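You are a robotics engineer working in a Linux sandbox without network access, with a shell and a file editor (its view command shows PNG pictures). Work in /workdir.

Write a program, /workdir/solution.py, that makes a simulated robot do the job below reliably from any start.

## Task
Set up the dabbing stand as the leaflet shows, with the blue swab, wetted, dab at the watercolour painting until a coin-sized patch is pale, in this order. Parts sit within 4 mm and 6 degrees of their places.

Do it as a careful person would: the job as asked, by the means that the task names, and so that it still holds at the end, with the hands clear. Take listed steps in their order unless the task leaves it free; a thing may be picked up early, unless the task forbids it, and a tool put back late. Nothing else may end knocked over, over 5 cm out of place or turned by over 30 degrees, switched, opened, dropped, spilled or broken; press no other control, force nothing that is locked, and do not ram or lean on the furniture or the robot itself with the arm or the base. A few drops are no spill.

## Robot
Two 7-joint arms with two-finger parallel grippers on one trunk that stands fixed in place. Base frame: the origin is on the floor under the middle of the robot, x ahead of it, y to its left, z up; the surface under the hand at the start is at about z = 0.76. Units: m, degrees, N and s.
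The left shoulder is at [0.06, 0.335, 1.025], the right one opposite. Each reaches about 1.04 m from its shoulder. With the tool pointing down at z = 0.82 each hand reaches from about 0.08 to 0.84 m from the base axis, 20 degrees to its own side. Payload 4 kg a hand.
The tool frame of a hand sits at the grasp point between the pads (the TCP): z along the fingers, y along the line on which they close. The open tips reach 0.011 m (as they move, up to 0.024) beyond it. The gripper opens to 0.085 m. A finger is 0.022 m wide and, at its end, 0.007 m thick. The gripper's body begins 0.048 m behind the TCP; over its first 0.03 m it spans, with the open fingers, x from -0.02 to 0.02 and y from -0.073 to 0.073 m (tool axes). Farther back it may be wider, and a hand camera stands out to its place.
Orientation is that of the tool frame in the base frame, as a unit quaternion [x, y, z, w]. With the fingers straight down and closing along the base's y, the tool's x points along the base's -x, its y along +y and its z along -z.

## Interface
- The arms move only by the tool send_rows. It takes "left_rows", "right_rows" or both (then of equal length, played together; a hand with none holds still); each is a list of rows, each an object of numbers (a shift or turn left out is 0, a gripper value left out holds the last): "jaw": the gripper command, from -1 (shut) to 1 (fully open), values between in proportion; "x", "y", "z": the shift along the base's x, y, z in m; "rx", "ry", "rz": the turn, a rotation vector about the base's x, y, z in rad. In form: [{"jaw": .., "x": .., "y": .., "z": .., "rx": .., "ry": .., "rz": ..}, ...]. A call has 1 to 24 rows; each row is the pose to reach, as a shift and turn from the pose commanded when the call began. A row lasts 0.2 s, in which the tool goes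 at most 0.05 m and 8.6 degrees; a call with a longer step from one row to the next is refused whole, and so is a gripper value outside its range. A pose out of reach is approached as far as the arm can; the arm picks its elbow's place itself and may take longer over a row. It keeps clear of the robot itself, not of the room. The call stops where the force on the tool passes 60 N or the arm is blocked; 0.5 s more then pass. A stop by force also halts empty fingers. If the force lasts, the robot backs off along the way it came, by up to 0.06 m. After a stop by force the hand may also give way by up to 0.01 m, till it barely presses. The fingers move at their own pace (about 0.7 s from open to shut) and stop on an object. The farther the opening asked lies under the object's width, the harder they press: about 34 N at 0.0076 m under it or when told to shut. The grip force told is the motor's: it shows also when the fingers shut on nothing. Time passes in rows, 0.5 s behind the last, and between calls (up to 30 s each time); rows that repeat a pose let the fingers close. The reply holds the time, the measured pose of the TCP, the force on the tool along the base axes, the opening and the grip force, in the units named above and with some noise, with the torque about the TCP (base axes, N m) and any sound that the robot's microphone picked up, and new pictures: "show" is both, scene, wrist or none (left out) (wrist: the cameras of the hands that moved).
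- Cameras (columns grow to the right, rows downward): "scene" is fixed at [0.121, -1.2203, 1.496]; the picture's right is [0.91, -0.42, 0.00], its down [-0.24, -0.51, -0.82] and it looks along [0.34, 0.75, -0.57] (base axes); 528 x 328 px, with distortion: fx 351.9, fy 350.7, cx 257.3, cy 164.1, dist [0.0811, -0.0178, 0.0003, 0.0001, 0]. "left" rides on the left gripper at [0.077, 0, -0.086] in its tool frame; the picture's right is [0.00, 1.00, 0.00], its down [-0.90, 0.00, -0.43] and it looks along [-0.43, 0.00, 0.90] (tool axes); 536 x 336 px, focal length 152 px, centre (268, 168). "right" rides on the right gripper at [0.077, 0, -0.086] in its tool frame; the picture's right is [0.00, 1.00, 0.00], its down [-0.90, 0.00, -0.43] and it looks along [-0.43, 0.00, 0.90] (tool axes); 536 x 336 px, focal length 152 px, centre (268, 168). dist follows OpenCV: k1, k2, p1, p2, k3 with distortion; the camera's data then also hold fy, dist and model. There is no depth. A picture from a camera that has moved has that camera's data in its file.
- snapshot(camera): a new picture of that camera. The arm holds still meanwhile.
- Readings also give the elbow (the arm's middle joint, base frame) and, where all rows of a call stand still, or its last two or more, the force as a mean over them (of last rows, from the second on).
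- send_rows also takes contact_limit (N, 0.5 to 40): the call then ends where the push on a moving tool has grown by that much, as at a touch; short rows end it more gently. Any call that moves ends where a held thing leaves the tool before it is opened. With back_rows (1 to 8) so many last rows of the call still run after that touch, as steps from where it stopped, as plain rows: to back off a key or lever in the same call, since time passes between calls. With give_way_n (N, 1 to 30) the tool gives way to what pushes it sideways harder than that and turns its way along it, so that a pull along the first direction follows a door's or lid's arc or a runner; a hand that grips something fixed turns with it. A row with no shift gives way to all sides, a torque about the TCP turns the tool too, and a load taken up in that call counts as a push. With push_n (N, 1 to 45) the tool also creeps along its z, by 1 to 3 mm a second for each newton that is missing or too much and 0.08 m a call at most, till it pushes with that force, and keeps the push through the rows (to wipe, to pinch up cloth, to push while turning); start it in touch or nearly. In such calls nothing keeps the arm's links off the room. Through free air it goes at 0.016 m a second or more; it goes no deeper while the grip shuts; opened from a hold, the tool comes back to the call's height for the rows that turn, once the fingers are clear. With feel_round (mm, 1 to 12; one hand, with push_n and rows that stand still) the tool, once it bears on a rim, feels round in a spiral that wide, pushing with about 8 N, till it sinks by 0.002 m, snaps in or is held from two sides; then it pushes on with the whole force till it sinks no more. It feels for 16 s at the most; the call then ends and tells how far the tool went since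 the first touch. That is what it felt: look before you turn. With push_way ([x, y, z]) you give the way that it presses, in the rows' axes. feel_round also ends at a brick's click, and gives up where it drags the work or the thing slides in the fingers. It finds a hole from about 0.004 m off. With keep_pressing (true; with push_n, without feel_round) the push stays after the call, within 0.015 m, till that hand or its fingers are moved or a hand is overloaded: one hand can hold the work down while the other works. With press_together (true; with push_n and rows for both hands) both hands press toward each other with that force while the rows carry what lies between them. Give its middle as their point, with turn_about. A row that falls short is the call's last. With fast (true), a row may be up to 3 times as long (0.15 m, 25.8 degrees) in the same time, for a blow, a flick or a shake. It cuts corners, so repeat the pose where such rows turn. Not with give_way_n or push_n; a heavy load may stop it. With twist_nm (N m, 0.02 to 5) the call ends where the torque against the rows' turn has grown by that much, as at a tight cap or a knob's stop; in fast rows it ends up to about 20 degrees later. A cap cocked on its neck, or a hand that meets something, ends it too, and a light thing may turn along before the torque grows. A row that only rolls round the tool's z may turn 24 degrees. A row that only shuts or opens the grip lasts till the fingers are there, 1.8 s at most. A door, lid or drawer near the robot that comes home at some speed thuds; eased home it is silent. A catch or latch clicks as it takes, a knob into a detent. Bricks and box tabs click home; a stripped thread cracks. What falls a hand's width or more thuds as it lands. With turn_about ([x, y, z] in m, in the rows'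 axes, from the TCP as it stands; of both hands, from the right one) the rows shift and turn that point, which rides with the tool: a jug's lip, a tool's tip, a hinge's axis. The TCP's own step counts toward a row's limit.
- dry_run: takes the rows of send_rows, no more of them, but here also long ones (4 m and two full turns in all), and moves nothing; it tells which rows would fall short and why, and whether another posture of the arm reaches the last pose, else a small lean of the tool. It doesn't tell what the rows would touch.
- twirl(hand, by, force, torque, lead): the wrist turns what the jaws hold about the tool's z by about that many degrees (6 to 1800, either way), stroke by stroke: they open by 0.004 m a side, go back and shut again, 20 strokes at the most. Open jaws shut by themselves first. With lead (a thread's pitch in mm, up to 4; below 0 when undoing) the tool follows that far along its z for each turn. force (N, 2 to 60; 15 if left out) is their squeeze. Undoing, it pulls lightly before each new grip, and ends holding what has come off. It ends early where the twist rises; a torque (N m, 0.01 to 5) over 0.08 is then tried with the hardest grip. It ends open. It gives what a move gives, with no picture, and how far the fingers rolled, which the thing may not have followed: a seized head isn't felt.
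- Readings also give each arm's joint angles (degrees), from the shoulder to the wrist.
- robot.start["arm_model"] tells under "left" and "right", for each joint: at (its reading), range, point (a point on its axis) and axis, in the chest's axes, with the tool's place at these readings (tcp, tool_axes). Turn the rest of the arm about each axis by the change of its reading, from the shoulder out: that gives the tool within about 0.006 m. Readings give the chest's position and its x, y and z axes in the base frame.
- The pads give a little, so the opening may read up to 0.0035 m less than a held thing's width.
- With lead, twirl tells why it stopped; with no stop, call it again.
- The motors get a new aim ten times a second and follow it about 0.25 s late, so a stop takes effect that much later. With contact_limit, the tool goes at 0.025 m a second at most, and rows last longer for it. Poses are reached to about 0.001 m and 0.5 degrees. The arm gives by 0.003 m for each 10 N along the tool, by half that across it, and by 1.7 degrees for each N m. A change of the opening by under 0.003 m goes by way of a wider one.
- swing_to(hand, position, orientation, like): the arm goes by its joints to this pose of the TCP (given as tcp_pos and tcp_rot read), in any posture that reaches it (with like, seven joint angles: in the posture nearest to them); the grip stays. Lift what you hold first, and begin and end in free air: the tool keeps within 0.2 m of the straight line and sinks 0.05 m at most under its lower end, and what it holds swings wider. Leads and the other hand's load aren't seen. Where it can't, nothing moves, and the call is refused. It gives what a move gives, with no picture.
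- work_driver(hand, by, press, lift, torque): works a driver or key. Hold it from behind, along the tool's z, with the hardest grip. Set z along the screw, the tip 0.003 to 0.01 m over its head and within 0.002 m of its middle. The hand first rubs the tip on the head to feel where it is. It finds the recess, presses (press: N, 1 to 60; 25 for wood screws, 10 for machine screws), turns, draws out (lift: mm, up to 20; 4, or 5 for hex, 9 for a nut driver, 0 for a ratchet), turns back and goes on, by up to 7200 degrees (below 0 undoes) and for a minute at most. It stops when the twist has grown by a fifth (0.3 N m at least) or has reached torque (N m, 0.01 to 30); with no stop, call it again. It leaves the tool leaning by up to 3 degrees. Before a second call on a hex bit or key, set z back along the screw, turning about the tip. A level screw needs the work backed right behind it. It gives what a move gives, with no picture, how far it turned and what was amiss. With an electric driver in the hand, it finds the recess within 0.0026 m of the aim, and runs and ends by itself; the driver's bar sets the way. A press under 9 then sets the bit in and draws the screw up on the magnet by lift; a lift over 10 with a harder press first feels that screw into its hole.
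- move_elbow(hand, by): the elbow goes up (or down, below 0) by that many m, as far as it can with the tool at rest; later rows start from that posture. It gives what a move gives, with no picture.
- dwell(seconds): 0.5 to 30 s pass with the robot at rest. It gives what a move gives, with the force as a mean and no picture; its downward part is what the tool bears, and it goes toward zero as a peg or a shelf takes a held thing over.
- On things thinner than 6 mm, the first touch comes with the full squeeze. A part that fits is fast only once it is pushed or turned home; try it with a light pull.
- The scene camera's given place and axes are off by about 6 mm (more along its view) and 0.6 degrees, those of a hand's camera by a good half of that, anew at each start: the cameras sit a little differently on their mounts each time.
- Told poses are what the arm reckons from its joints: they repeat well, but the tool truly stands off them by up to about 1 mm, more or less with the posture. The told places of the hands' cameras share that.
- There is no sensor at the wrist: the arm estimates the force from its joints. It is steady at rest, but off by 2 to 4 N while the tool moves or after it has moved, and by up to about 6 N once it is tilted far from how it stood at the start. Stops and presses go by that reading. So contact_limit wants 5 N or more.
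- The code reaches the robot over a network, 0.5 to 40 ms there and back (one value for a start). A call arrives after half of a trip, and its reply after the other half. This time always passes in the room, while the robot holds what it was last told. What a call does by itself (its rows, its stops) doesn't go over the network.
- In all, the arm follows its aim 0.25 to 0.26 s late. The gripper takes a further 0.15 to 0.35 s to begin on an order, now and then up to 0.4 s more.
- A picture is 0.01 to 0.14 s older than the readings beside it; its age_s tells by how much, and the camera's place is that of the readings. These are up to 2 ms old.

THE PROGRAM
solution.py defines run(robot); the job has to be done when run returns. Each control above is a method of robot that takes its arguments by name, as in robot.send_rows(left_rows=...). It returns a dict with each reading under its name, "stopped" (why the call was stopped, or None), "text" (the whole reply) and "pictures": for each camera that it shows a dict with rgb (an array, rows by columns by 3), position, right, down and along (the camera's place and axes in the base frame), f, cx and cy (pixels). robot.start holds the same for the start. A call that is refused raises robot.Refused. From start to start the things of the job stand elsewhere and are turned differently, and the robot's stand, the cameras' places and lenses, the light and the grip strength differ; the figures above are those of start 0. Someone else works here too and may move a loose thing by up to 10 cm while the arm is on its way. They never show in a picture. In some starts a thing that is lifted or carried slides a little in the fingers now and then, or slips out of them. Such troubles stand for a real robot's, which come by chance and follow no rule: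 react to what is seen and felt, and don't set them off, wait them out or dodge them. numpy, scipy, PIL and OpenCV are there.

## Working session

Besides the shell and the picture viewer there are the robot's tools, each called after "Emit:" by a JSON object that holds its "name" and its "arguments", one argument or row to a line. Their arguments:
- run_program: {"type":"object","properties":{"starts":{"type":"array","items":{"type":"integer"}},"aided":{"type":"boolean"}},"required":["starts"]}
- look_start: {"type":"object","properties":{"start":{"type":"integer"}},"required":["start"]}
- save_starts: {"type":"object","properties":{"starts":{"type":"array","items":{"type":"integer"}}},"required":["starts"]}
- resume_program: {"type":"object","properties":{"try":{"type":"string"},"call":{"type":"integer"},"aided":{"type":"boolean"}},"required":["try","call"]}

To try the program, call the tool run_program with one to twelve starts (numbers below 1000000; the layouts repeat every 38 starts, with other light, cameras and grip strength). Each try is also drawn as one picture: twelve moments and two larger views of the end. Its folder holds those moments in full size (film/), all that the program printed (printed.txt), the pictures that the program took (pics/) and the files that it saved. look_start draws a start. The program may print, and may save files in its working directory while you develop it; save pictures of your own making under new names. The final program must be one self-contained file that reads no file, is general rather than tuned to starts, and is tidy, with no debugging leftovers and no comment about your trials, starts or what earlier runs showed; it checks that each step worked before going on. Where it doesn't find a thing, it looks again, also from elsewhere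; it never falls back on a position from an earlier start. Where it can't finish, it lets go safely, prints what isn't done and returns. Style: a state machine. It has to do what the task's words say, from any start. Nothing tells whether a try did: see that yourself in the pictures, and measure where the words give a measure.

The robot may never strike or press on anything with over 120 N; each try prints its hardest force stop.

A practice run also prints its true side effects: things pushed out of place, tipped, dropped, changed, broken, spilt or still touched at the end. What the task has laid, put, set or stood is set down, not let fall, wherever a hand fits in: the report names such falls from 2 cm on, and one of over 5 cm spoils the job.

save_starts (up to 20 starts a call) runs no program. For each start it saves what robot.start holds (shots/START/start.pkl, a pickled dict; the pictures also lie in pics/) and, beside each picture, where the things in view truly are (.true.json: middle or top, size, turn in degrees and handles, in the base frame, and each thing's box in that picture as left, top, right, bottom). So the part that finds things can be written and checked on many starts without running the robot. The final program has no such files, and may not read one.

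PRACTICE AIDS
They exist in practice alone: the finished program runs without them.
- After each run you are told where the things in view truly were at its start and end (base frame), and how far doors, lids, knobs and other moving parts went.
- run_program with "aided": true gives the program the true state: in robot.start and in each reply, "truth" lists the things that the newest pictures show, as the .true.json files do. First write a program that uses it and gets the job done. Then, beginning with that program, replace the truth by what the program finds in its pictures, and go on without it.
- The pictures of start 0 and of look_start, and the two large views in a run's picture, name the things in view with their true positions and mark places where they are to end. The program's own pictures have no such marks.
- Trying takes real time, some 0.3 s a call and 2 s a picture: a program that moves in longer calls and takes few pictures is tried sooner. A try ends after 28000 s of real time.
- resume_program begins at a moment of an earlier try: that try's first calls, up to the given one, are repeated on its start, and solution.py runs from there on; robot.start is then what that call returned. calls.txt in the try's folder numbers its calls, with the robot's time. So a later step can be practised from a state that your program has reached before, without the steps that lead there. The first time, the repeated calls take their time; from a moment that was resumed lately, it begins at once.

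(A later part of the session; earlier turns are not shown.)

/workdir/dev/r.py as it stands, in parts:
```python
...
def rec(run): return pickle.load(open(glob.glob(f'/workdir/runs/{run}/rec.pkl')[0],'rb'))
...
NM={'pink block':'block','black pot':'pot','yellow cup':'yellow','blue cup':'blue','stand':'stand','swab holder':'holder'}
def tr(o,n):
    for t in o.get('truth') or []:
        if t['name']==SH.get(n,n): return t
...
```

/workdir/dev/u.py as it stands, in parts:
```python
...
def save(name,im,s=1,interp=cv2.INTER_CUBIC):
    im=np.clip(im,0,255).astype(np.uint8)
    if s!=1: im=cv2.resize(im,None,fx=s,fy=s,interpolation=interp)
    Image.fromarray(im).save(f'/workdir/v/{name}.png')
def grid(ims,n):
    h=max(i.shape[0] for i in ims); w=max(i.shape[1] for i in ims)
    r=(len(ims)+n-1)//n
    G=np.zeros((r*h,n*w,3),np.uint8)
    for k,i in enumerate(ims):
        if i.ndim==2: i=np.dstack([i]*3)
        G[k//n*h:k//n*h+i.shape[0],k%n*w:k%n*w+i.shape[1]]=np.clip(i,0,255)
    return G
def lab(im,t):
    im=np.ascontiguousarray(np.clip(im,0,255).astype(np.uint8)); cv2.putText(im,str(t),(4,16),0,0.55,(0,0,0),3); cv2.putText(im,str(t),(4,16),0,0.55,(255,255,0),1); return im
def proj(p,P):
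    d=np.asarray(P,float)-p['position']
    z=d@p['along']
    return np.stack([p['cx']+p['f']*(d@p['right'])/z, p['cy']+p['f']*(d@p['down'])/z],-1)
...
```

Emit:
{"name": "run_program", "arguments": {
  "starts": [3,7,10,11,12,13,15,16],
  "aided": true
}}

```text
start 3: the program ran to its end; ended at 342 s after 185 calls; force stops 0; side effects: none; picture: runs/019_start3/film.png
truly, at the start (base frame, m): stone dabbing stand middle [0.38, -0.044, 0.772], turned -178.0 degrees; pink blotting block middle [0.425, -0.161, 0.774], turned 99.0 degrees; yellow rinse cup middle [0.381, -0.333, 0.788], turned -33.0 degrees; blue water cup middle [0.381, 0.141, 0.788], turned -131.0 degrees; black swab pot middle [0.268, -0.188, 0.78], turned 44.0 degrees; blue swab middle [0.711, 0.333, 0.803], turned -104.0 degrees; watercolour painting middle [0.679, -0.172, 0.761], its own corners [[0.577, -0.024, 0.76], [0.577, -0.32, 0.76], [0.78, -0.32, 0.76], [0.78, -0.024, 0.76]], 100% lying open; folded paper towel middle [0.593, -0.288, 0.763], its own corners [[0.517, -0.341, 0.761], [0.588, -0.383, 0.761], [0.586, -0.382, 0.761], [0.516, -0.34, 0.761]], 35% lying open; yellow cup board middle [0.347, -0.311, 0.765], turned -94.0 degrees; bottom strip of masking tape middle [0.577, -0.106, 0.76], its own corners [[0.565, -0.016, 0.76], [0.565, -0.196, 0.76], [0.589, -0.195, 0.761], [0.588, -0.016, 0.76]], 100% lying open; pencil sketch of a flower middle [0.655, -0.316, 0.76], its own corners [[0.528, -0.186, 0.76], [0.495, -0.398, 0.76], [0.78, -0.447, 0.76], [0.819, -0.229, 0.76]], 100% lying open; blue cup board middle [0.433, 0.15, 0.765], turned -103.0 degrees; used cotton swab middle [0.649, -0.061, 0.765], turned -62.0 degrees; mister's pump head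 middle [0.846, -0.304, 0.872], slid to -0.0 (shut 0.0, open 0.005); faceted jar of clean water middle [0.842, -0.187, 0.81], turned -78.0 degrees; small water mister middle [0.846, -0.304, 0.81], turned -90.0 degrees
truly, at the end (base frame, m): stone dabbing stand middle [0.38, -0.044, 0.772], turned -178.0 degrees; pink blotting block middle [0.381, -0.07, 0.786], turned -178.0 degrees; yellow rinse cup middle [0.464, -0.041, 0.794], turned -4.0 degrees; blue water cup middle [0.295, -0.047, 0.794], turned -119.0 degrees; black swab pot middle [0.379, -0.016, 0.792], turned 31.0 degrees; watercolour painting middle [0.679, -0.172, 0.761], its own corners [[0.577, -0.024, 0.76], [0.577, -0.32, 0.76], [0.78, -0.32, 0.76], [0.78, -0.024, 0.76]], 100% lying open; dabbing stand leaflet middle [0.533, -0.652, 0.893], turned -87.0 degrees; yellow cup board middle [0.347, -0.311, 0.765], turned -94.0 degrees; painting rag middle [0.597, 0.508, 0.761], its own corners [[0.479, 0.627, 0.761], [0.486, 0.389, 0.761], [0.707, 0.394, 0.761], [0.7, 0.631, 0.761]], 100% lying open
truly, parts that move: mister's pump head slides from 0 (shut) to 5 (open) mm: -0 at the start, -0 to -0 on the way, -0 at the end; paint box lid turns from 0 (shut) to 180 (open) degrees: 180 at the start, 180 to 180 on the way, 180 at the end
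The pink block sits in its recess.
The black pot sits in its recess.
The yellow cup sits in its recess.
seat_part: the blue cup doesn't sit in its recess
seat_part: the blue cup doesn't sit in its recess
seat_part: the blue cup doesn't sit in its recess
seat_part: the blue cup doesn't sit in its recess
seat_part: the blue cup doesn't sit in its recess
seat_part: the blue cup doesn't sit in its recess
Not done: the blue cup isn't in the stand.

start 7: the program ran to its end; ended at 522 s after 256 calls; force stops 0; side effects: none; picture: runs/019_start7/film.png
truly, at the start (base frame, m): stone dabbing stand middle [0.48, -0.223, 0.772], turned -92.0 degrees; pink blotting block middle [0.346, -0.441, 0.78], turned 39.0 degrees; yellow rinse cup middle [0.352, -0.296, 0.782], turned 32.0 degrees; blue water cup middle [0.448, -0.003, 0.788], turned -35.0 degrees; black swab pot middle [0.349, -0.197, 0.78], turned 51.0 degrees; watercolour painting middle [0.729, -0.272, 0.761], its own corners [[0.627, -0.124, 0.76], [0.627, -0.42, 0.76], [0.83, -0.42, 0.76], [0.83, -0.124, 0.76]], 100% lying open; blue cup board middle [0.437, -0.026, 0.765], turned -89.0 degrees; yellow cup board middle [0.401, -0.441, 0.765], turned -103.0 degrees; folded paper towel middle [0.643, -0.388, 0.763], its own corners [[0.567, -0.441, 0.761], [0.638, -0.484, 0.761], [0.636, -0.482, 0.761], [0.566, -0.44, 0.761]], 35% lying open; pencil sketch of a flower middle [0.705, -0.416, 0.76], its own corners [[0.578, -0.286, 0.76], [0.545, -0.498, 0.76], [0.83, -0.547, 0.76], [0.869, -0.329, 0.76]], 100% lying open
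truly, at the end (base frame, m): stone dabbing stand middle [0.48, -0.223, 0.772], turned -92.0 degrees; yellow rinse cup middle [0.483, -0.138, 0.794], turned 45.0 degrees; blue water cup middle [0.477, -0.308, 0.794], turned -67.0 degrees; blue swab middle [0.769, 0.239, 0.803], turned -117.0 degrees; watercolour painting middle [0.729, -0.272, 0.761], its own corners [[0.627, -0.124, 0.76], [0.627, -0.42, 0.76], [0.83, -0.42, 0.76], [0.83, -0.124, 0.76]], 100% lying open; yellow cup board middle [0.401, -0.441, 0.765], turned -103.0 degrees; dabbing stand leaflet middle [0.63, -0.769, 0.893], turned -89.0 degrees; painting rag middle [0.647, 0.408, 0.761], its own corners [[0.528, 0.526, 0.761], [0.536, 0.289, 0.761], [0.757, 0.294, 0.761], [0.75, 0.531, 0.761]], 100% lying open; folded paper towel middle [0.643, -0.388, 0.763], its own corners [[0.567, -0.441, 0.761], [0.638, -0.484, 0.761], [0.636, -0.482, 0.761], [0.566, -0.44, 0.761]], 35% lying open
truly, parts that move: paint box lid turns from 0 (shut) to 180 (open) degrees: 180 at the start, 180 to 180 on the way, 180 at the end
The pink block sits in its recess.
pick_part: the black pot isn't where it seemed to be
The black pot sits in its recess.
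The yellow cup sits in its recess.
The blue cup sits in its recess.
return_swab: the holder could not be made out
return_swab: the holder could not be made out
return_swab: the holder could not be made out
return_swab: the holder could not be made out
return_swab: the holder could not be made out
return_swab: the holder could not be made out
Not done: the swab isn't back in its holder.

start 10: the program ran to its end; ended at 422 s after 221 calls; force stops 0; side effects: none; picture: runs/019_start10/film.png
truly, at the start (base frame, m): stone dabbing stand middle [0.364, -0.107, 0.772], turned -121.0 degrees; pink blotting block middle [0.342, -0.332, 0.78], turned 92.0 degrees; yellow rinse cup middle [0.432, -0.319, 0.788], turned -33.0 degrees; blue water cup middle [0.41, 0.161, 0.788], turned -5.0 degrees; black swab pot middle [0.263, 0.079, 0.78], turned 88.0 degrees; blue swab middle [0.697, 0.352, 0.803], turned -79.0 degrees; watercolour painting middle [0.679, -0.172, 0.761], its own corners [[0.577, -0.024, 0.76], [0.577, -0.32, 0.76], [0.78, -0.32, 0.76], [0.78, -0.024, 0.76]], 100% lying open; blue cup board middle [0.444, 0.163, 0.765], turned -91.0 degrees; bottom strip of masking tape middle [0.577, -0.106, 0.76], its own corners [[0.565, -0.016, 0.76], [0.565, -0.196, 0.76], [0.589, -0.195, 0.761], [0.588, -0.016, 0.76]], 100% lying open; yellow cup board middle [0.367, -0.315, 0.765], turned -87.0 degrees; used cotton swab middle [0.649, -0.061, 0.765], turned -62.0 degrees; folded paper towel middle [0.593, -0.288, 0.763], its own corners [[0.517, -0.341, 0.761], [0.588, -0.383, 0.761], [0.586, -0.382, 0.761], [0.516, -0.34, 0.761]], 35% lying open; paint box lid middle [0.7, 0.211, 0.763], turned to 180.0 degrees (shut 0.0, open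 180.0); left strip of masking tape middle [0.694, -0.026, 0.761], its own corners [[0.566, -0.014, 0.76], [0.566, -0.039, 0.76], [0.817, -0.036, 0.76], [0.826, -0.013, 0.76]], 100% lying open; round brush no. 6 middle [0.711, 0.12, 0.77], turned -1.0 degrees; pencil sketch of a flower middle [0.655, -0.316, 0.76], its own corners [[0.528, -0.186, 0.76], [0.495, -0.398, 0.76], [0.78, -0.447, 0.76], [0.819, -0.229, 0.76]], 100% lying open
truly, at the end (base frame, m): stone dabbing stand middle [0.364, -0.107, 0.772], turned -121.0 degrees; pink blotting block middle [0.388, -0.121, 0.786], turned 59.0 degrees; yellow rinse cup middle [0.408, -0.034, 0.794], turned 11.0 degrees; blue water cup middle [0.319, -0.179, 0.794], turned -26.0 degrees; black swab pot middle [0.34, -0.092, 0.792], turned 132.0 degrees; watercolour painting middle [0.679, -0.172, 0.761], its own corners [[0.577, -0.024, 0.76], [0.577, -0.32, 0.76], [0.78, -0.32, 0.76], [0.78, -0.024, 0.76]], 100% lying open; dabbing stand leaflet middle [0.567, -0.652, 0.893], turned -85.0 degrees; yellow cup board middle [0.367, -0.315, 0.765], turned -87.0 degrees; painting rag middle [0.597, 0.508, 0.761], its own corners [[0.479, 0.627, 0.761], [0.486, 0.389, 0.761], [0.707, 0.394, 0.761], [0.7, 0.631, 0.761]], 100% lying open
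truly, parts that move: paint box lid turns from 0 (shut) to 180 (open) degrees: 180 at the start, 180 to 180 on the way, 180 at the end
The pink block sits in its recess.
The black pot sits in its recess.
seat_part: stopped in row 6 (right hand): the held thing left the tool; the commanded pose is now the measured one
The yellow cup has left the fingers.
The yellow cup sits in its recess.
The blue cup sits in its recess.
return_swab: the swab doesn't go into its holder
The job is done.

start 11: the program ran to its end; ended at 297 s after 157 calls; force stops 0; side effects: none; picture: runs/019_start11/film.png
truly, at the start (base frame, m): stone dabbing stand middle [0.424, 0.011, 0.772], turned -90.0 degrees; pink blotting block middle [0.289, 0.08, 0.774], turned 178.0 degrees; yellow rinse cup middle [0.286, -0.097, 0.782], turned -70.0 degrees; blue water cup middle [0.47, 0.187, 0.788], turned -27.0 degrees; black swab pot middle [0.258, 0.15, 0.78], turned -66.0 degrees; blue swab middle [0.68, 0.461, 0.803], turned -90.0 degrees; watercolour painting middle [0.679, -0.072, 0.761], its own corners [[0.577, 0.076, 0.76], [0.577, -0.22, 0.76], [0.78, -0.22, 0.76], [0.78, 0.076, 0.76]], 100% lying open; bottom strip of masking tape middle [0.577, -0.006, 0.76], its own corners [[0.565, 0.084, 0.76], [0.565, -0.096, 0.76], [0.589, -0.095, 0.761], [0.588, 0.084, 0.76]], 100% lying open; blue cup board middle [0.439, 0.21, 0.765], turned -87.0 degrees; yellow cup board middle [0.387, -0.253, 0.765], turned -98.0 degrees; used cotton swab middle [0.649, 0.039, 0.765], turned -62.0 degrees; stone swab holder middle [0.68, 0.461, 0.772], turned -90.0 degrees; folded paper towel middle [0.593, -0.188, 0.763], its own corners [[0.517, -0.241, 0.761], [0.588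, -0.283, 0.761], [0.586, -0.282, 0.761], [0.516, -0.24, 0.761]], 35% lying open; painting rag middle [0.597, 0.608, 0.761], its own corners [[0.479, 0.727, 0.761], [0.486, 0.489, 0.761], [0.707, 0.494, 0.761], [0.7, 0.731, 0.761]], 100% lying open; paint box lid middle [0.7, 0.311, 0.763], turned to 180.0 degrees (shut 0.0, open 180.0); round brush no. 6 middle [0.711, 0.22, 0.77], turned -1.0 degrees
truly, at the end (base frame, m): stone dabbing stand middle [0.424, 0.011, 0.772], turned -90.0 degrees; pink blotting block middle [0.452, 0.011, 0.786], turned 91.0 degrees; yellow rinse cup middle [0.286, -0.097, 0.782], turned -70.0 degrees; blue water cup middle [0.47, 0.187, 0.788], turned -27.0 degrees; black swab pot middle [0.396, 0.012, 0.792], turned -124.0 degrees; watercolour painting middle [0.679, -0.072, 0.761], its own corners [[0.577, 0.076, 0.76], [0.577, -0.22, 0.76], [0.78, -0.22, 0.76], [0.78, 0.076, 0.76]], 100% lying open; dabbing stand leaflet middle [0.603, -0.566, 0.893], turned -92.0 degrees; painting rag middle [0.597, 0.608, 0.761], its own corners [[0.479, 0.727, 0.761], [0.486, 0.489, 0.761], [0.707, 0.494, 0.761], [0.7, 0.731, 0.761]], 100% lying open; yellow cup board middle [0.387, -0.253, 0.765], turned -98.0 degrees; stone swab holder middle [0.68, 0.461, 0.772], turned -90.0 degrees
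truly, parts that move: paint box lid turns from 0 (shut) to 180 (open) degrees: 180 at the start, 180 to 180 on the way, 180 at the end
The pink block sits in its recess.
seat_part: the black pot doesn't sit in its recess
pick_part: the black pot could not be taken
pick_part: the black pot could not be taken
pick_part: the black pot could not be taken
pick_part: the black pot could not be taken
pick_part: the black pot isn't where it seemed to be
pick_part: the black pot is nowhere to be seen
Not done: the black pot isn't in the stand; the yellow cup isn't in the stand; the blue cup isn't in the stand.

start 12: the program ran to its end; ended at 353 s after 181 calls; force stops 0; side effects: none; picture: runs/019_start12/film.png
truly, at the start (base frame, m): stone dabbing stand middle [0.431, -0.046, 0.772], turned -16.0 degrees; pink blotting block middle [0.309, -0.23, 0.774], turned 153.0 degrees; yellow rinse cup middle [0.42, -0.426, 0.782], turned 141.0 degrees; blue water cup middle [0.483, 0.16, 0.788], turned -18.0 degrees; black swab pot middle [0.455, -0.206, 0.78], turned 84.0 degrees; watercolour painting middle [0.729, -0.172, 0.761], its own corners [[0.627, -0.023, 0.76], [0.627, -0.32, 0.76], [0.83, -0.32, 0.76], [0.83, -0.023, 0.76]], 100% lying open; blue cup board middle [0.468, 0.165, 0.765], turned -70.0 degrees; yellow cup board middle [0.427, -0.311, 0.765], turned -90.0 degrees; folded paper towel middle [0.643, -0.288, 0.763], its own corners [[0.567, -0.341, 0.761], [0.638, -0.383, 0.761], [0.636, -0.382, 0.761], [0.566, -0.34, 0.761]], 35% lying open; pencil sketch of a flower middle [0.706, -0.316, 0.76], its own corners [[0.578, -0.186, 0.76], [0.545, -0.398, 0.76], [0.83, -0.447, 0.76], [0.869, -0.229, 0.76]], 100% lying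 open; paint box lid middle [0.75, 0.211, 0.763], turned to 180.0 degrees (shut 0.0, open 180.0)
truly, at the end (base frame, m): stone dabbing stand middle [0.431, -0.046, 0.772], turned -16.0 degrees; pink blotting block middle [0.438, -0.021, 0.786], turned 164.0 degrees; yellow rinse cup middle [0.35, -0.023, 0.794], turned -160.0 degrees; blue water cup middle [0.513, -0.07, 0.794], turned -34.0 degrees; black swab pot middle [0.423, -0.073, 0.792], turned 24.0 degrees; watercolour painting middle [0.729, -0.172, 0.761], its own corners [[0.627, -0.023, 0.76], [0.627, -0.32, 0.76], [0.83, -0.32, 0.76], [0.83, -0.023, 0.76]], 100% lying open; dabbing stand leaflet middle [0.611, -0.654, 0.893], turned -90.0 degrees; yellow cup board middle [0.427, -0.311, 0.765], turned -90.0 degrees; painting rag middle [0.647, 0.508, 0.761], its own corners [[0.528, 0.627, 0.761], [0.536, 0.389, 0.761], [0.757, 0.394, 0.761], [0.75, 0.631, 0.761]], 100% lying open
truly, parts that move: paint box lid turns from 0 (shut) to 180 (open) degrees: 180 at the start, 180 to 180 on the way, 180 at the end
The pink block sits in its recess.
The black pot sits in its recess.
The yellow cup sits in its recess.
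The blue cup sits in its recess.
The job is done.

start 13: the program ran to its end; ended at 708 s after 373 calls; force stops 0; side effects: none; picture: runs/019_start13/film.png
truly, at the start (base frame, m): stone dabbing stand middle [0.487, -0.102, 0.772], turned -90.0 degrees; pink blotting block middle [0.373, -0.2, 0.774], turned -115.0 degrees; yellow rinse cup middle [0.359, -0.087, 0.782], turned -21.0 degrees; blue water cup middle [0.478, 0.142, 0.788], turned -36.0 degrees; black swab pot middle [0.373, 0.058, 0.78], turned 45.0 degrees; watercolour painting middle [0.729, -0.172, 0.761], its own corners [[0.627, -0.024, 0.76], [0.627, -0.32, 0.76], [0.83, -0.32, 0.76], [0.83, -0.024, 0.76]], 100% lying open; bottom strip of masking tape middle [0.627, -0.106, 0.76], its own corners [[0.615, -0.016, 0.76], [0.615, -0.196, 0.76], [0.639, -0.195, 0.761], [0.638, -0.016, 0.76]], 100% lying open; blue cup board middle [0.471, 0.141, 0.765], turned -80.0 degrees; yellow cup board middle [0.43, -0.319, 0.765], turned -91.0 degrees; folded paper towel middle [0.643, -0.288, 0.763], its own corners [[0.567, -0.341, 0.761], [0.638, -0.384, 0.761], [0.636, -0.382, 0.761], [0.566, -0.34, 0.761]], 35% lying open; pencil sketch of a flower middle [0.705, -0.316, 0.76], its own corners [[0.578, -0.186, 0.76], [0.545, -0.398, 0.76], [0.83, -0.447, 0.76], [0.869, -0.229, 0.76]], 100% lying open
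truly, at the end (base frame, m): stone dabbing stand middle [0.487, -0.102, 0.772], turned -90.0 degrees; pink blotting block middle [0.514, -0.101, 0.786], turned -89.0 degrees; yellow rinse cup middle [0.485, -0.017, 0.794], turned -35.0 degrees; blue water cup middle [0.488, -0.186, 0.794], turned -66.0 degrees; black swab pot middle [0.458, -0.101, 0.792], turned 31.0 degrees; watercolour painting middle [0.729, -0.172, 0.761], its own corners [[0.627, -0.024, 0.76], [0.627, -0.32, 0.76], [0.83, -0.32, 0.76], [0.83, -0.024, 0.76]], 100% lying open; dabbing stand leaflet middle [0.64, -0.658, 0.893], turned -93.0 degrees; yellow cup board middle [0.43, -0.319, 0.765], turned -91.0 degrees; painting rag middle [0.647, 0.508, 0.761], its own corners [[0.529, 0.627, 0.761], [0.536, 0.389, 0.761], [0.757, 0.394, 0.761], [0.75, 0.631, 0.761]], 100% lying open
truly, parts that move: paint box lid turns from 0 (shut) to 180 (open) degrees: 180 at the start, 180 to 180 on the way, 180 at the end
The pink block sits in its recess.
The black pot sits in its recess.
The yellow cup sits in its recess.
The blue cup sits in its recess.
take_swab: the swab holder isn't where it seemed to be
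take_swab: the swab holder isn't where it seemed to be
return_swab: the swab doesn't go into its holder
return_swab: the swab doesn't go into its holder
return_swab: the swab doesn't go into its holder
check_stand: out of place: black pot
pick_part: the black pot isn't where it seemed to be
pick_part: the black pot is nowhere to be seen
pick_part: the black pot isn't where it seemed to be
pick_part: the black pot is nowhere to be seen
pick_part: the black pot isn't where it seemed to be
pick_part: the black pot is nowhere to be seen
Not done: the black pot isn't in the stand.

start 15: the program ran to its end; ended at 375 s after 192 calls; force stops 0; side effects: none; picture: runs/019_start15/film.png
truly, at the start (base frame, m): stone dabbing stand middle [0.471, -0.054, 0.772], turned -87.0 degrees; pink blotting block middle [0.333, -0.063, 0.774], turned -40.0 degrees; yellow rinse cup middle [0.311, -0.189, 0.782], turned -112.0 degrees; blue water cup middle [0.525, 0.167, 0.788], turned -171.0 degrees; black swab pot middle [0.342, 0.123, 0.78], turned 49.0 degrees; watercolour painting middle [0.729, -0.122, 0.761], its own corners [[0.627, 0.026, 0.76], [0.627, -0.27, 0.76], [0.83, -0.27, 0.76], [0.83, 0.026, 0.76]], 100% lying open; blue cup board middle [0.491, 0.195, 0.765], turned -95.0 degrees; bottom strip of masking tape middle [0.627, -0.056, 0.76], its own corners [[0.615, 0.034, 0.76], [0.615, -0.146, 0.76], [0.639, -0.145, 0.761], [0.638, 0.034, 0.76]], 100% lying open; yellow cup board middle [0.435, -0.257, 0.765], turned -86.0 degrees; painting rag middle [0.647, 0.558, 0.761], its own corners [[0.529, 0.676, 0.761], [0.536, 0.439, 0.761], [0.757, 0.444, 0.761], [0.75, 0.681, 0.761]], 100% lying open; stone swab holder middle [0.752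, 0.41, 0.772], turned -78.0 degrees; folded paper towel middle [0.643, -0.238, 0.763], its own corners [[0.567, -0.291, 0.761], [0.638, -0.334, 0.761], [0.636, -0.332, 0.761], [0.566, -0.29, 0.761]], 35% lying open; paint box lid middle [0.75, 0.261, 0.763], turned to 180.0 degrees (shut 0.0, open 180.0); pencil sketch of a flower middle [0.705, -0.266, 0.76], its own corners [[0.578, -0.136, 0.76], [0.545, -0.348, 0.76], [0.83, -0.397, 0.76], [0.869, -0.179, 0.76]], 100% lying open
truly, at the end (base frame, m): stone dabbing stand middle [0.471, -0.054, 0.772], turned -87.0 degrees; pink blotting block middle [0.498, -0.052, 0.786], turned -87.0 degrees; yellow rinse cup middle [0.466, 0.031, 0.794], turned -127.0 degrees; blue water cup middle [0.474, -0.139, 0.794], turned -167.0 degrees; black swab pot middle [0.443, -0.055, 0.792], turned 37.0 degrees; blue swab middle [0.646, 0.338, 0.767], turned -66.0 degrees; watercolour painting middle [0.729, -0.122, 0.761], its own corners [[0.627, 0.026, 0.76], [0.627, -0.27, 0.76], [0.83, -0.27, 0.76], [0.83, 0.026, 0.76]], 100% lying open; dabbing stand leaflet middle [0.636, -0.612, 0.893], turned -89.0 degrees; painting rag middle [0.647, 0.558, 0.761], its own corners [[0.529, 0.676, 0.761], [0.536, 0.439, 0.761], [0.757, 0.444, 0.761], [0.75, 0.681, 0.761]], 100% lying open; yellow cup board middle [0.435, -0.257, 0.765], turned -86.0 degrees
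truly, parts that move: paint box lid turns from 0 (shut) to 180 (open) degrees: 180 at the start, 180 to 180 on the way, 180 at the end
The pink block sits in its recess.
pick_part: the black pot isn't where it seemed to be
The black pot sits in its recess.
The yellow cup sits in its recess.
The blue cup sits in its recess.
take_swab: the swab holder isn't where it seemed to be
take_swab: the swab holder isn't where it seemed to be
return_swab: stopped in row 15 (left hand): the held thing left the tool; the commanded pose is now the measured one
The swab has left the fingers.
Not done: the swab isn't back in its holder.

start 16: the program ran to its end; ended at 333 s after 176 calls; force stops 0; side effects: none; picture: runs/019_start16/film.png
truly, at the start (base frame, m): stone dabbing stand middle [0.433, -0.113, 0.772], turned -78.0 degrees; pink blotting block middle [0.39, -0.451, 0.774], turned -85.0 degrees; yellow rinse cup middle [0.295, -0.195, 0.782], turned -71.0 degrees; blue water cup middle [0.457, 0.121, 0.788], turned -81.0 degrees; black swab pot middle [0.401, 0.078, 0.786], turned 40.0 degrees; watercolour painting middle [0.679, -0.172, 0.761], its own corners [[0.577, -0.024, 0.76], [0.577, -0.32, 0.76], [0.78, -0.32, 0.76], [0.78, -0.024, 0.76]], 100% lying open; blue cup board middle [0.416, 0.114, 0.765], turned -81.0 degrees; paint box lid middle [0.7, 0.211, 0.763], turned to 180.0 degrees (shut 0.0, open 180.0); stone swab holder middle [0.685, 0.336, 0.772], turned -73.0 degrees; round brush no. 6 middle [0.711, 0.12, 0.77], turned -1.0 degrees; yellow cup board middle [0.38, -0.32, 0.765], turned -90.0 degrees; watercolour paint box middle [0.703, 0.059, 0.767], turned -89.0 degrees; folded paper towel middle [0.593,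 -0.288, 0.763], its own corners [[0.517, -0.341, 0.761], [0.588, -0.383, 0.761], [0.586, -0.382, 0.761], [0.516, -0.34, 0.761]], 35% lying open; bottom strip of masking tape middle [0.577, -0.106, 0.76], its own corners [[0.565, -0.016, 0.76], [0.565, -0.196, 0.76], [0.589, -0.195, 0.761], [0.588, -0.016, 0.76]], 100% lying open; left strip of masking tape middle [0.694, -0.026, 0.761], its own corners [[0.566, -0.014, 0.76], [0.566, -0.039, 0.76], [0.817, -0.036, 0.76], [0.826, -0.013, 0.76]], 100% lying open; used cotton swab middle [0.649, -0.061, 0.765], turned -62.0 degrees
truly, at the end (base frame, m): stone dabbing stand middle [0.433, -0.113, 0.772], turned -78.0 degrees; pink blotting block middle [0.46, -0.107, 0.786], turned -78.0 degrees; yellow rinse cup middle [0.414, -0.031, 0.794], turned -58.0 degrees; blue water cup middle [0.451, -0.196, 0.794], turned -111.0 degrees; black swab pot middle [0.405, -0.119, 0.792], turned 46.0 degrees; watercolour painting middle [0.679, -0.172, 0.761], its own corners [[0.577, -0.024, 0.76], [0.577, -0.32, 0.76], [0.78, -0.32, 0.76], [0.78, -0.024, 0.76]], 100% lying open; dabbing stand leaflet middle [0.582, -0.666, 0.893], turned -87.0 degrees; yellow cup board middle [0.38, -0.32, 0.765], turned -90.0 degrees; painting rag middle [0.597, 0.508, 0.761], its own corners [[0.479, 0.627, 0.761], [0.486, 0.389, 0.761], [0.707, 0.394, 0.761], [0.7, 0.631, 0.761]], 100% lying open
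truly, parts that move: paint box lid turns from 0 (shut) to 180 (open) degrees: 180 at the start, 180 to 180 on the way, 180 at the end
The pink block sits in its recess.
The black pot sits in its recess.
The yellow cup sits in its recess.
The blue cup sits in its recess.
The job is done.
```

```bash
cd /workdir/dev; python3 - <<'E' | cut -c1-170
from r import *
ims=[]
for s in (3,7,10,11,12,13,15,16):
    R=rec(f'019_start{s}'); pics={c:o for t,o,c in R['log']}; out=[]
    for c,fn,name,nv,pose,m,v in R['fits']:
        if fn=='sits':
            T=tr(pics[c],NM[name]); e=np.linalg.norm(pose[:2]-T['centre'][:2])*1000 if T else -1
            out.append(f"{NM[name][:2]}{c}:m{m:.2f},e{e:.1f}"+(f',v{v:.1f}' if v<.9 else ''))
            if (m<.62 or e>2) and len(ims)<12 and not(s==3 and len(ims)>1):
                h=list(pics[c]['pictures'])[-1]; p=pics[c]['pictures'][h]; uv=proj(p,pose[:3]).astype(int); im=cv2.copyMakeBorder(np.asarray(p['rgb']),60,60,60,60,0)
                ims.append(lab(cv2.resize(im[uv[1]+15:uv[1]+105,uv[0]+15:uv[0]+105],None,fx=3,fy=3,interpolation=cv2.INTER_CUBIC),f'{s}:{c} m{m:.2f}'))
    print(s,' '.join(out[:9])); print('  ',' '.join(out[9:]))
save('a',grid(ims,4))
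E
```

```text
3 bl44:m1.00,e0.8 po61:m0.70,e0.7 ye78:m1.00,e1.2 bl96:m1.00,e1.2 bl114:m0.82,e0.8 bl131:m0.88,e0.7 bl148:m0.86,e1.3 bl165:m0.84,e0.5 bl182:m0.82,e0.5
   
7 bl44:m1.00,e2.1 po68:m0.80,e2.0 ye85:m1.00,e0.3 bl102:m0.80,e0.7 bl107:m0.92,e0.5 po107:m0.40,e1.1 ye107:m1.00,e0.5 bl107:m0.86,e0.5 bl108:m1.00,e0.3
   po108:m0.78,e1.9 ye108:m0.89,e0.2 bl108:m0.98,e0.8
10 bl44:m1.00,e0.4 po61:m0.68,e3.0 ye90:m1.00,e0.7 bl108:m0.95,e0.7 bl113:m0.78,e0.4 po113:m0.42,e1.9 ye113:m1.00,e0.4 bl113:m0.98,e1.3 bl114:m1.00,e0.5
   po114:m0.72,e1.4 ye114:m1.00,e0.5 bl114:m0.91,e0.8 bl219:m0.78,e0.1 po219:m0.38,e0.6 ye219:m1.00,e0.5 bl219:m1.00,e1.1 bl220:m1.00,e0.3 po220:m0.75,e1.4 ye220:m1.00,e0
11 bl43:m1.00,e1.7 po62:m0.60,e0.6
   
12 bl44:m1.00,e0.1 po61:m0.82,e0.6 ye78:m0.96,e0.2 bl96:m0.95,e1.5 bl101:m1.00,e0.8 po101:m0.65,e1.7 ye101:m0.95,e0.2 bl101:m0.91,e1.3 bl179:m1.00,e0.9
   po179:m0.57,e1.8 ye179:m0.98,e0.4 bl179:m0.92,e1.4 bl180:m1.00,e1.3 po180:m0.80,e2.0 ye180:m0.98,e0.7 bl180:m1.00,e1.7
13 bl44:m1.00,e2.5 po61:m0.70,e2.4 ye78:m1.00,e0.4 bl95:m0.98,e0.4 bl100:m1.00,e0.7 po100:m0.65,e3.1 ye100:m1.00,e0.1 bl100:m0.96,e0.4 bl276:m0.98,e1.3
   po276:m0.55,e1.8 ye276:m1.00,e1.1 bl276:m0.77,e1.8 bl277:m1.00,e1.4 po277:m0.50,e0.6 ye277:m1.00,e1.5,v0.8 bl277:m1.00,e1.5
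15 bl44:m0.97,e0.3 po68:m0.78,e2.3 ye85:m1.00,e0.1 bl103:m0.91,e0.7 bl108:m0.84,e0.8 po108:m0.75,e2.4 ye108:m0.98,e0.8 bl108:m0.79,e0.8
   
16 bl44:m1.00,e0.6 po61:m0.75,e2.7 ye78:m0.98,e1.2 bl95:m0.98,e0.9 bl100:m0.80,e0.9 po100:m0.68,e2.6 ye100:m1.00,e1.4 bl100:m0.89,e1.1 bl175:m0.83,e1.0
   po175:m0.78,e2.8 ye175:m1.00,e1.2 bl175:m0.82,e1.4
```

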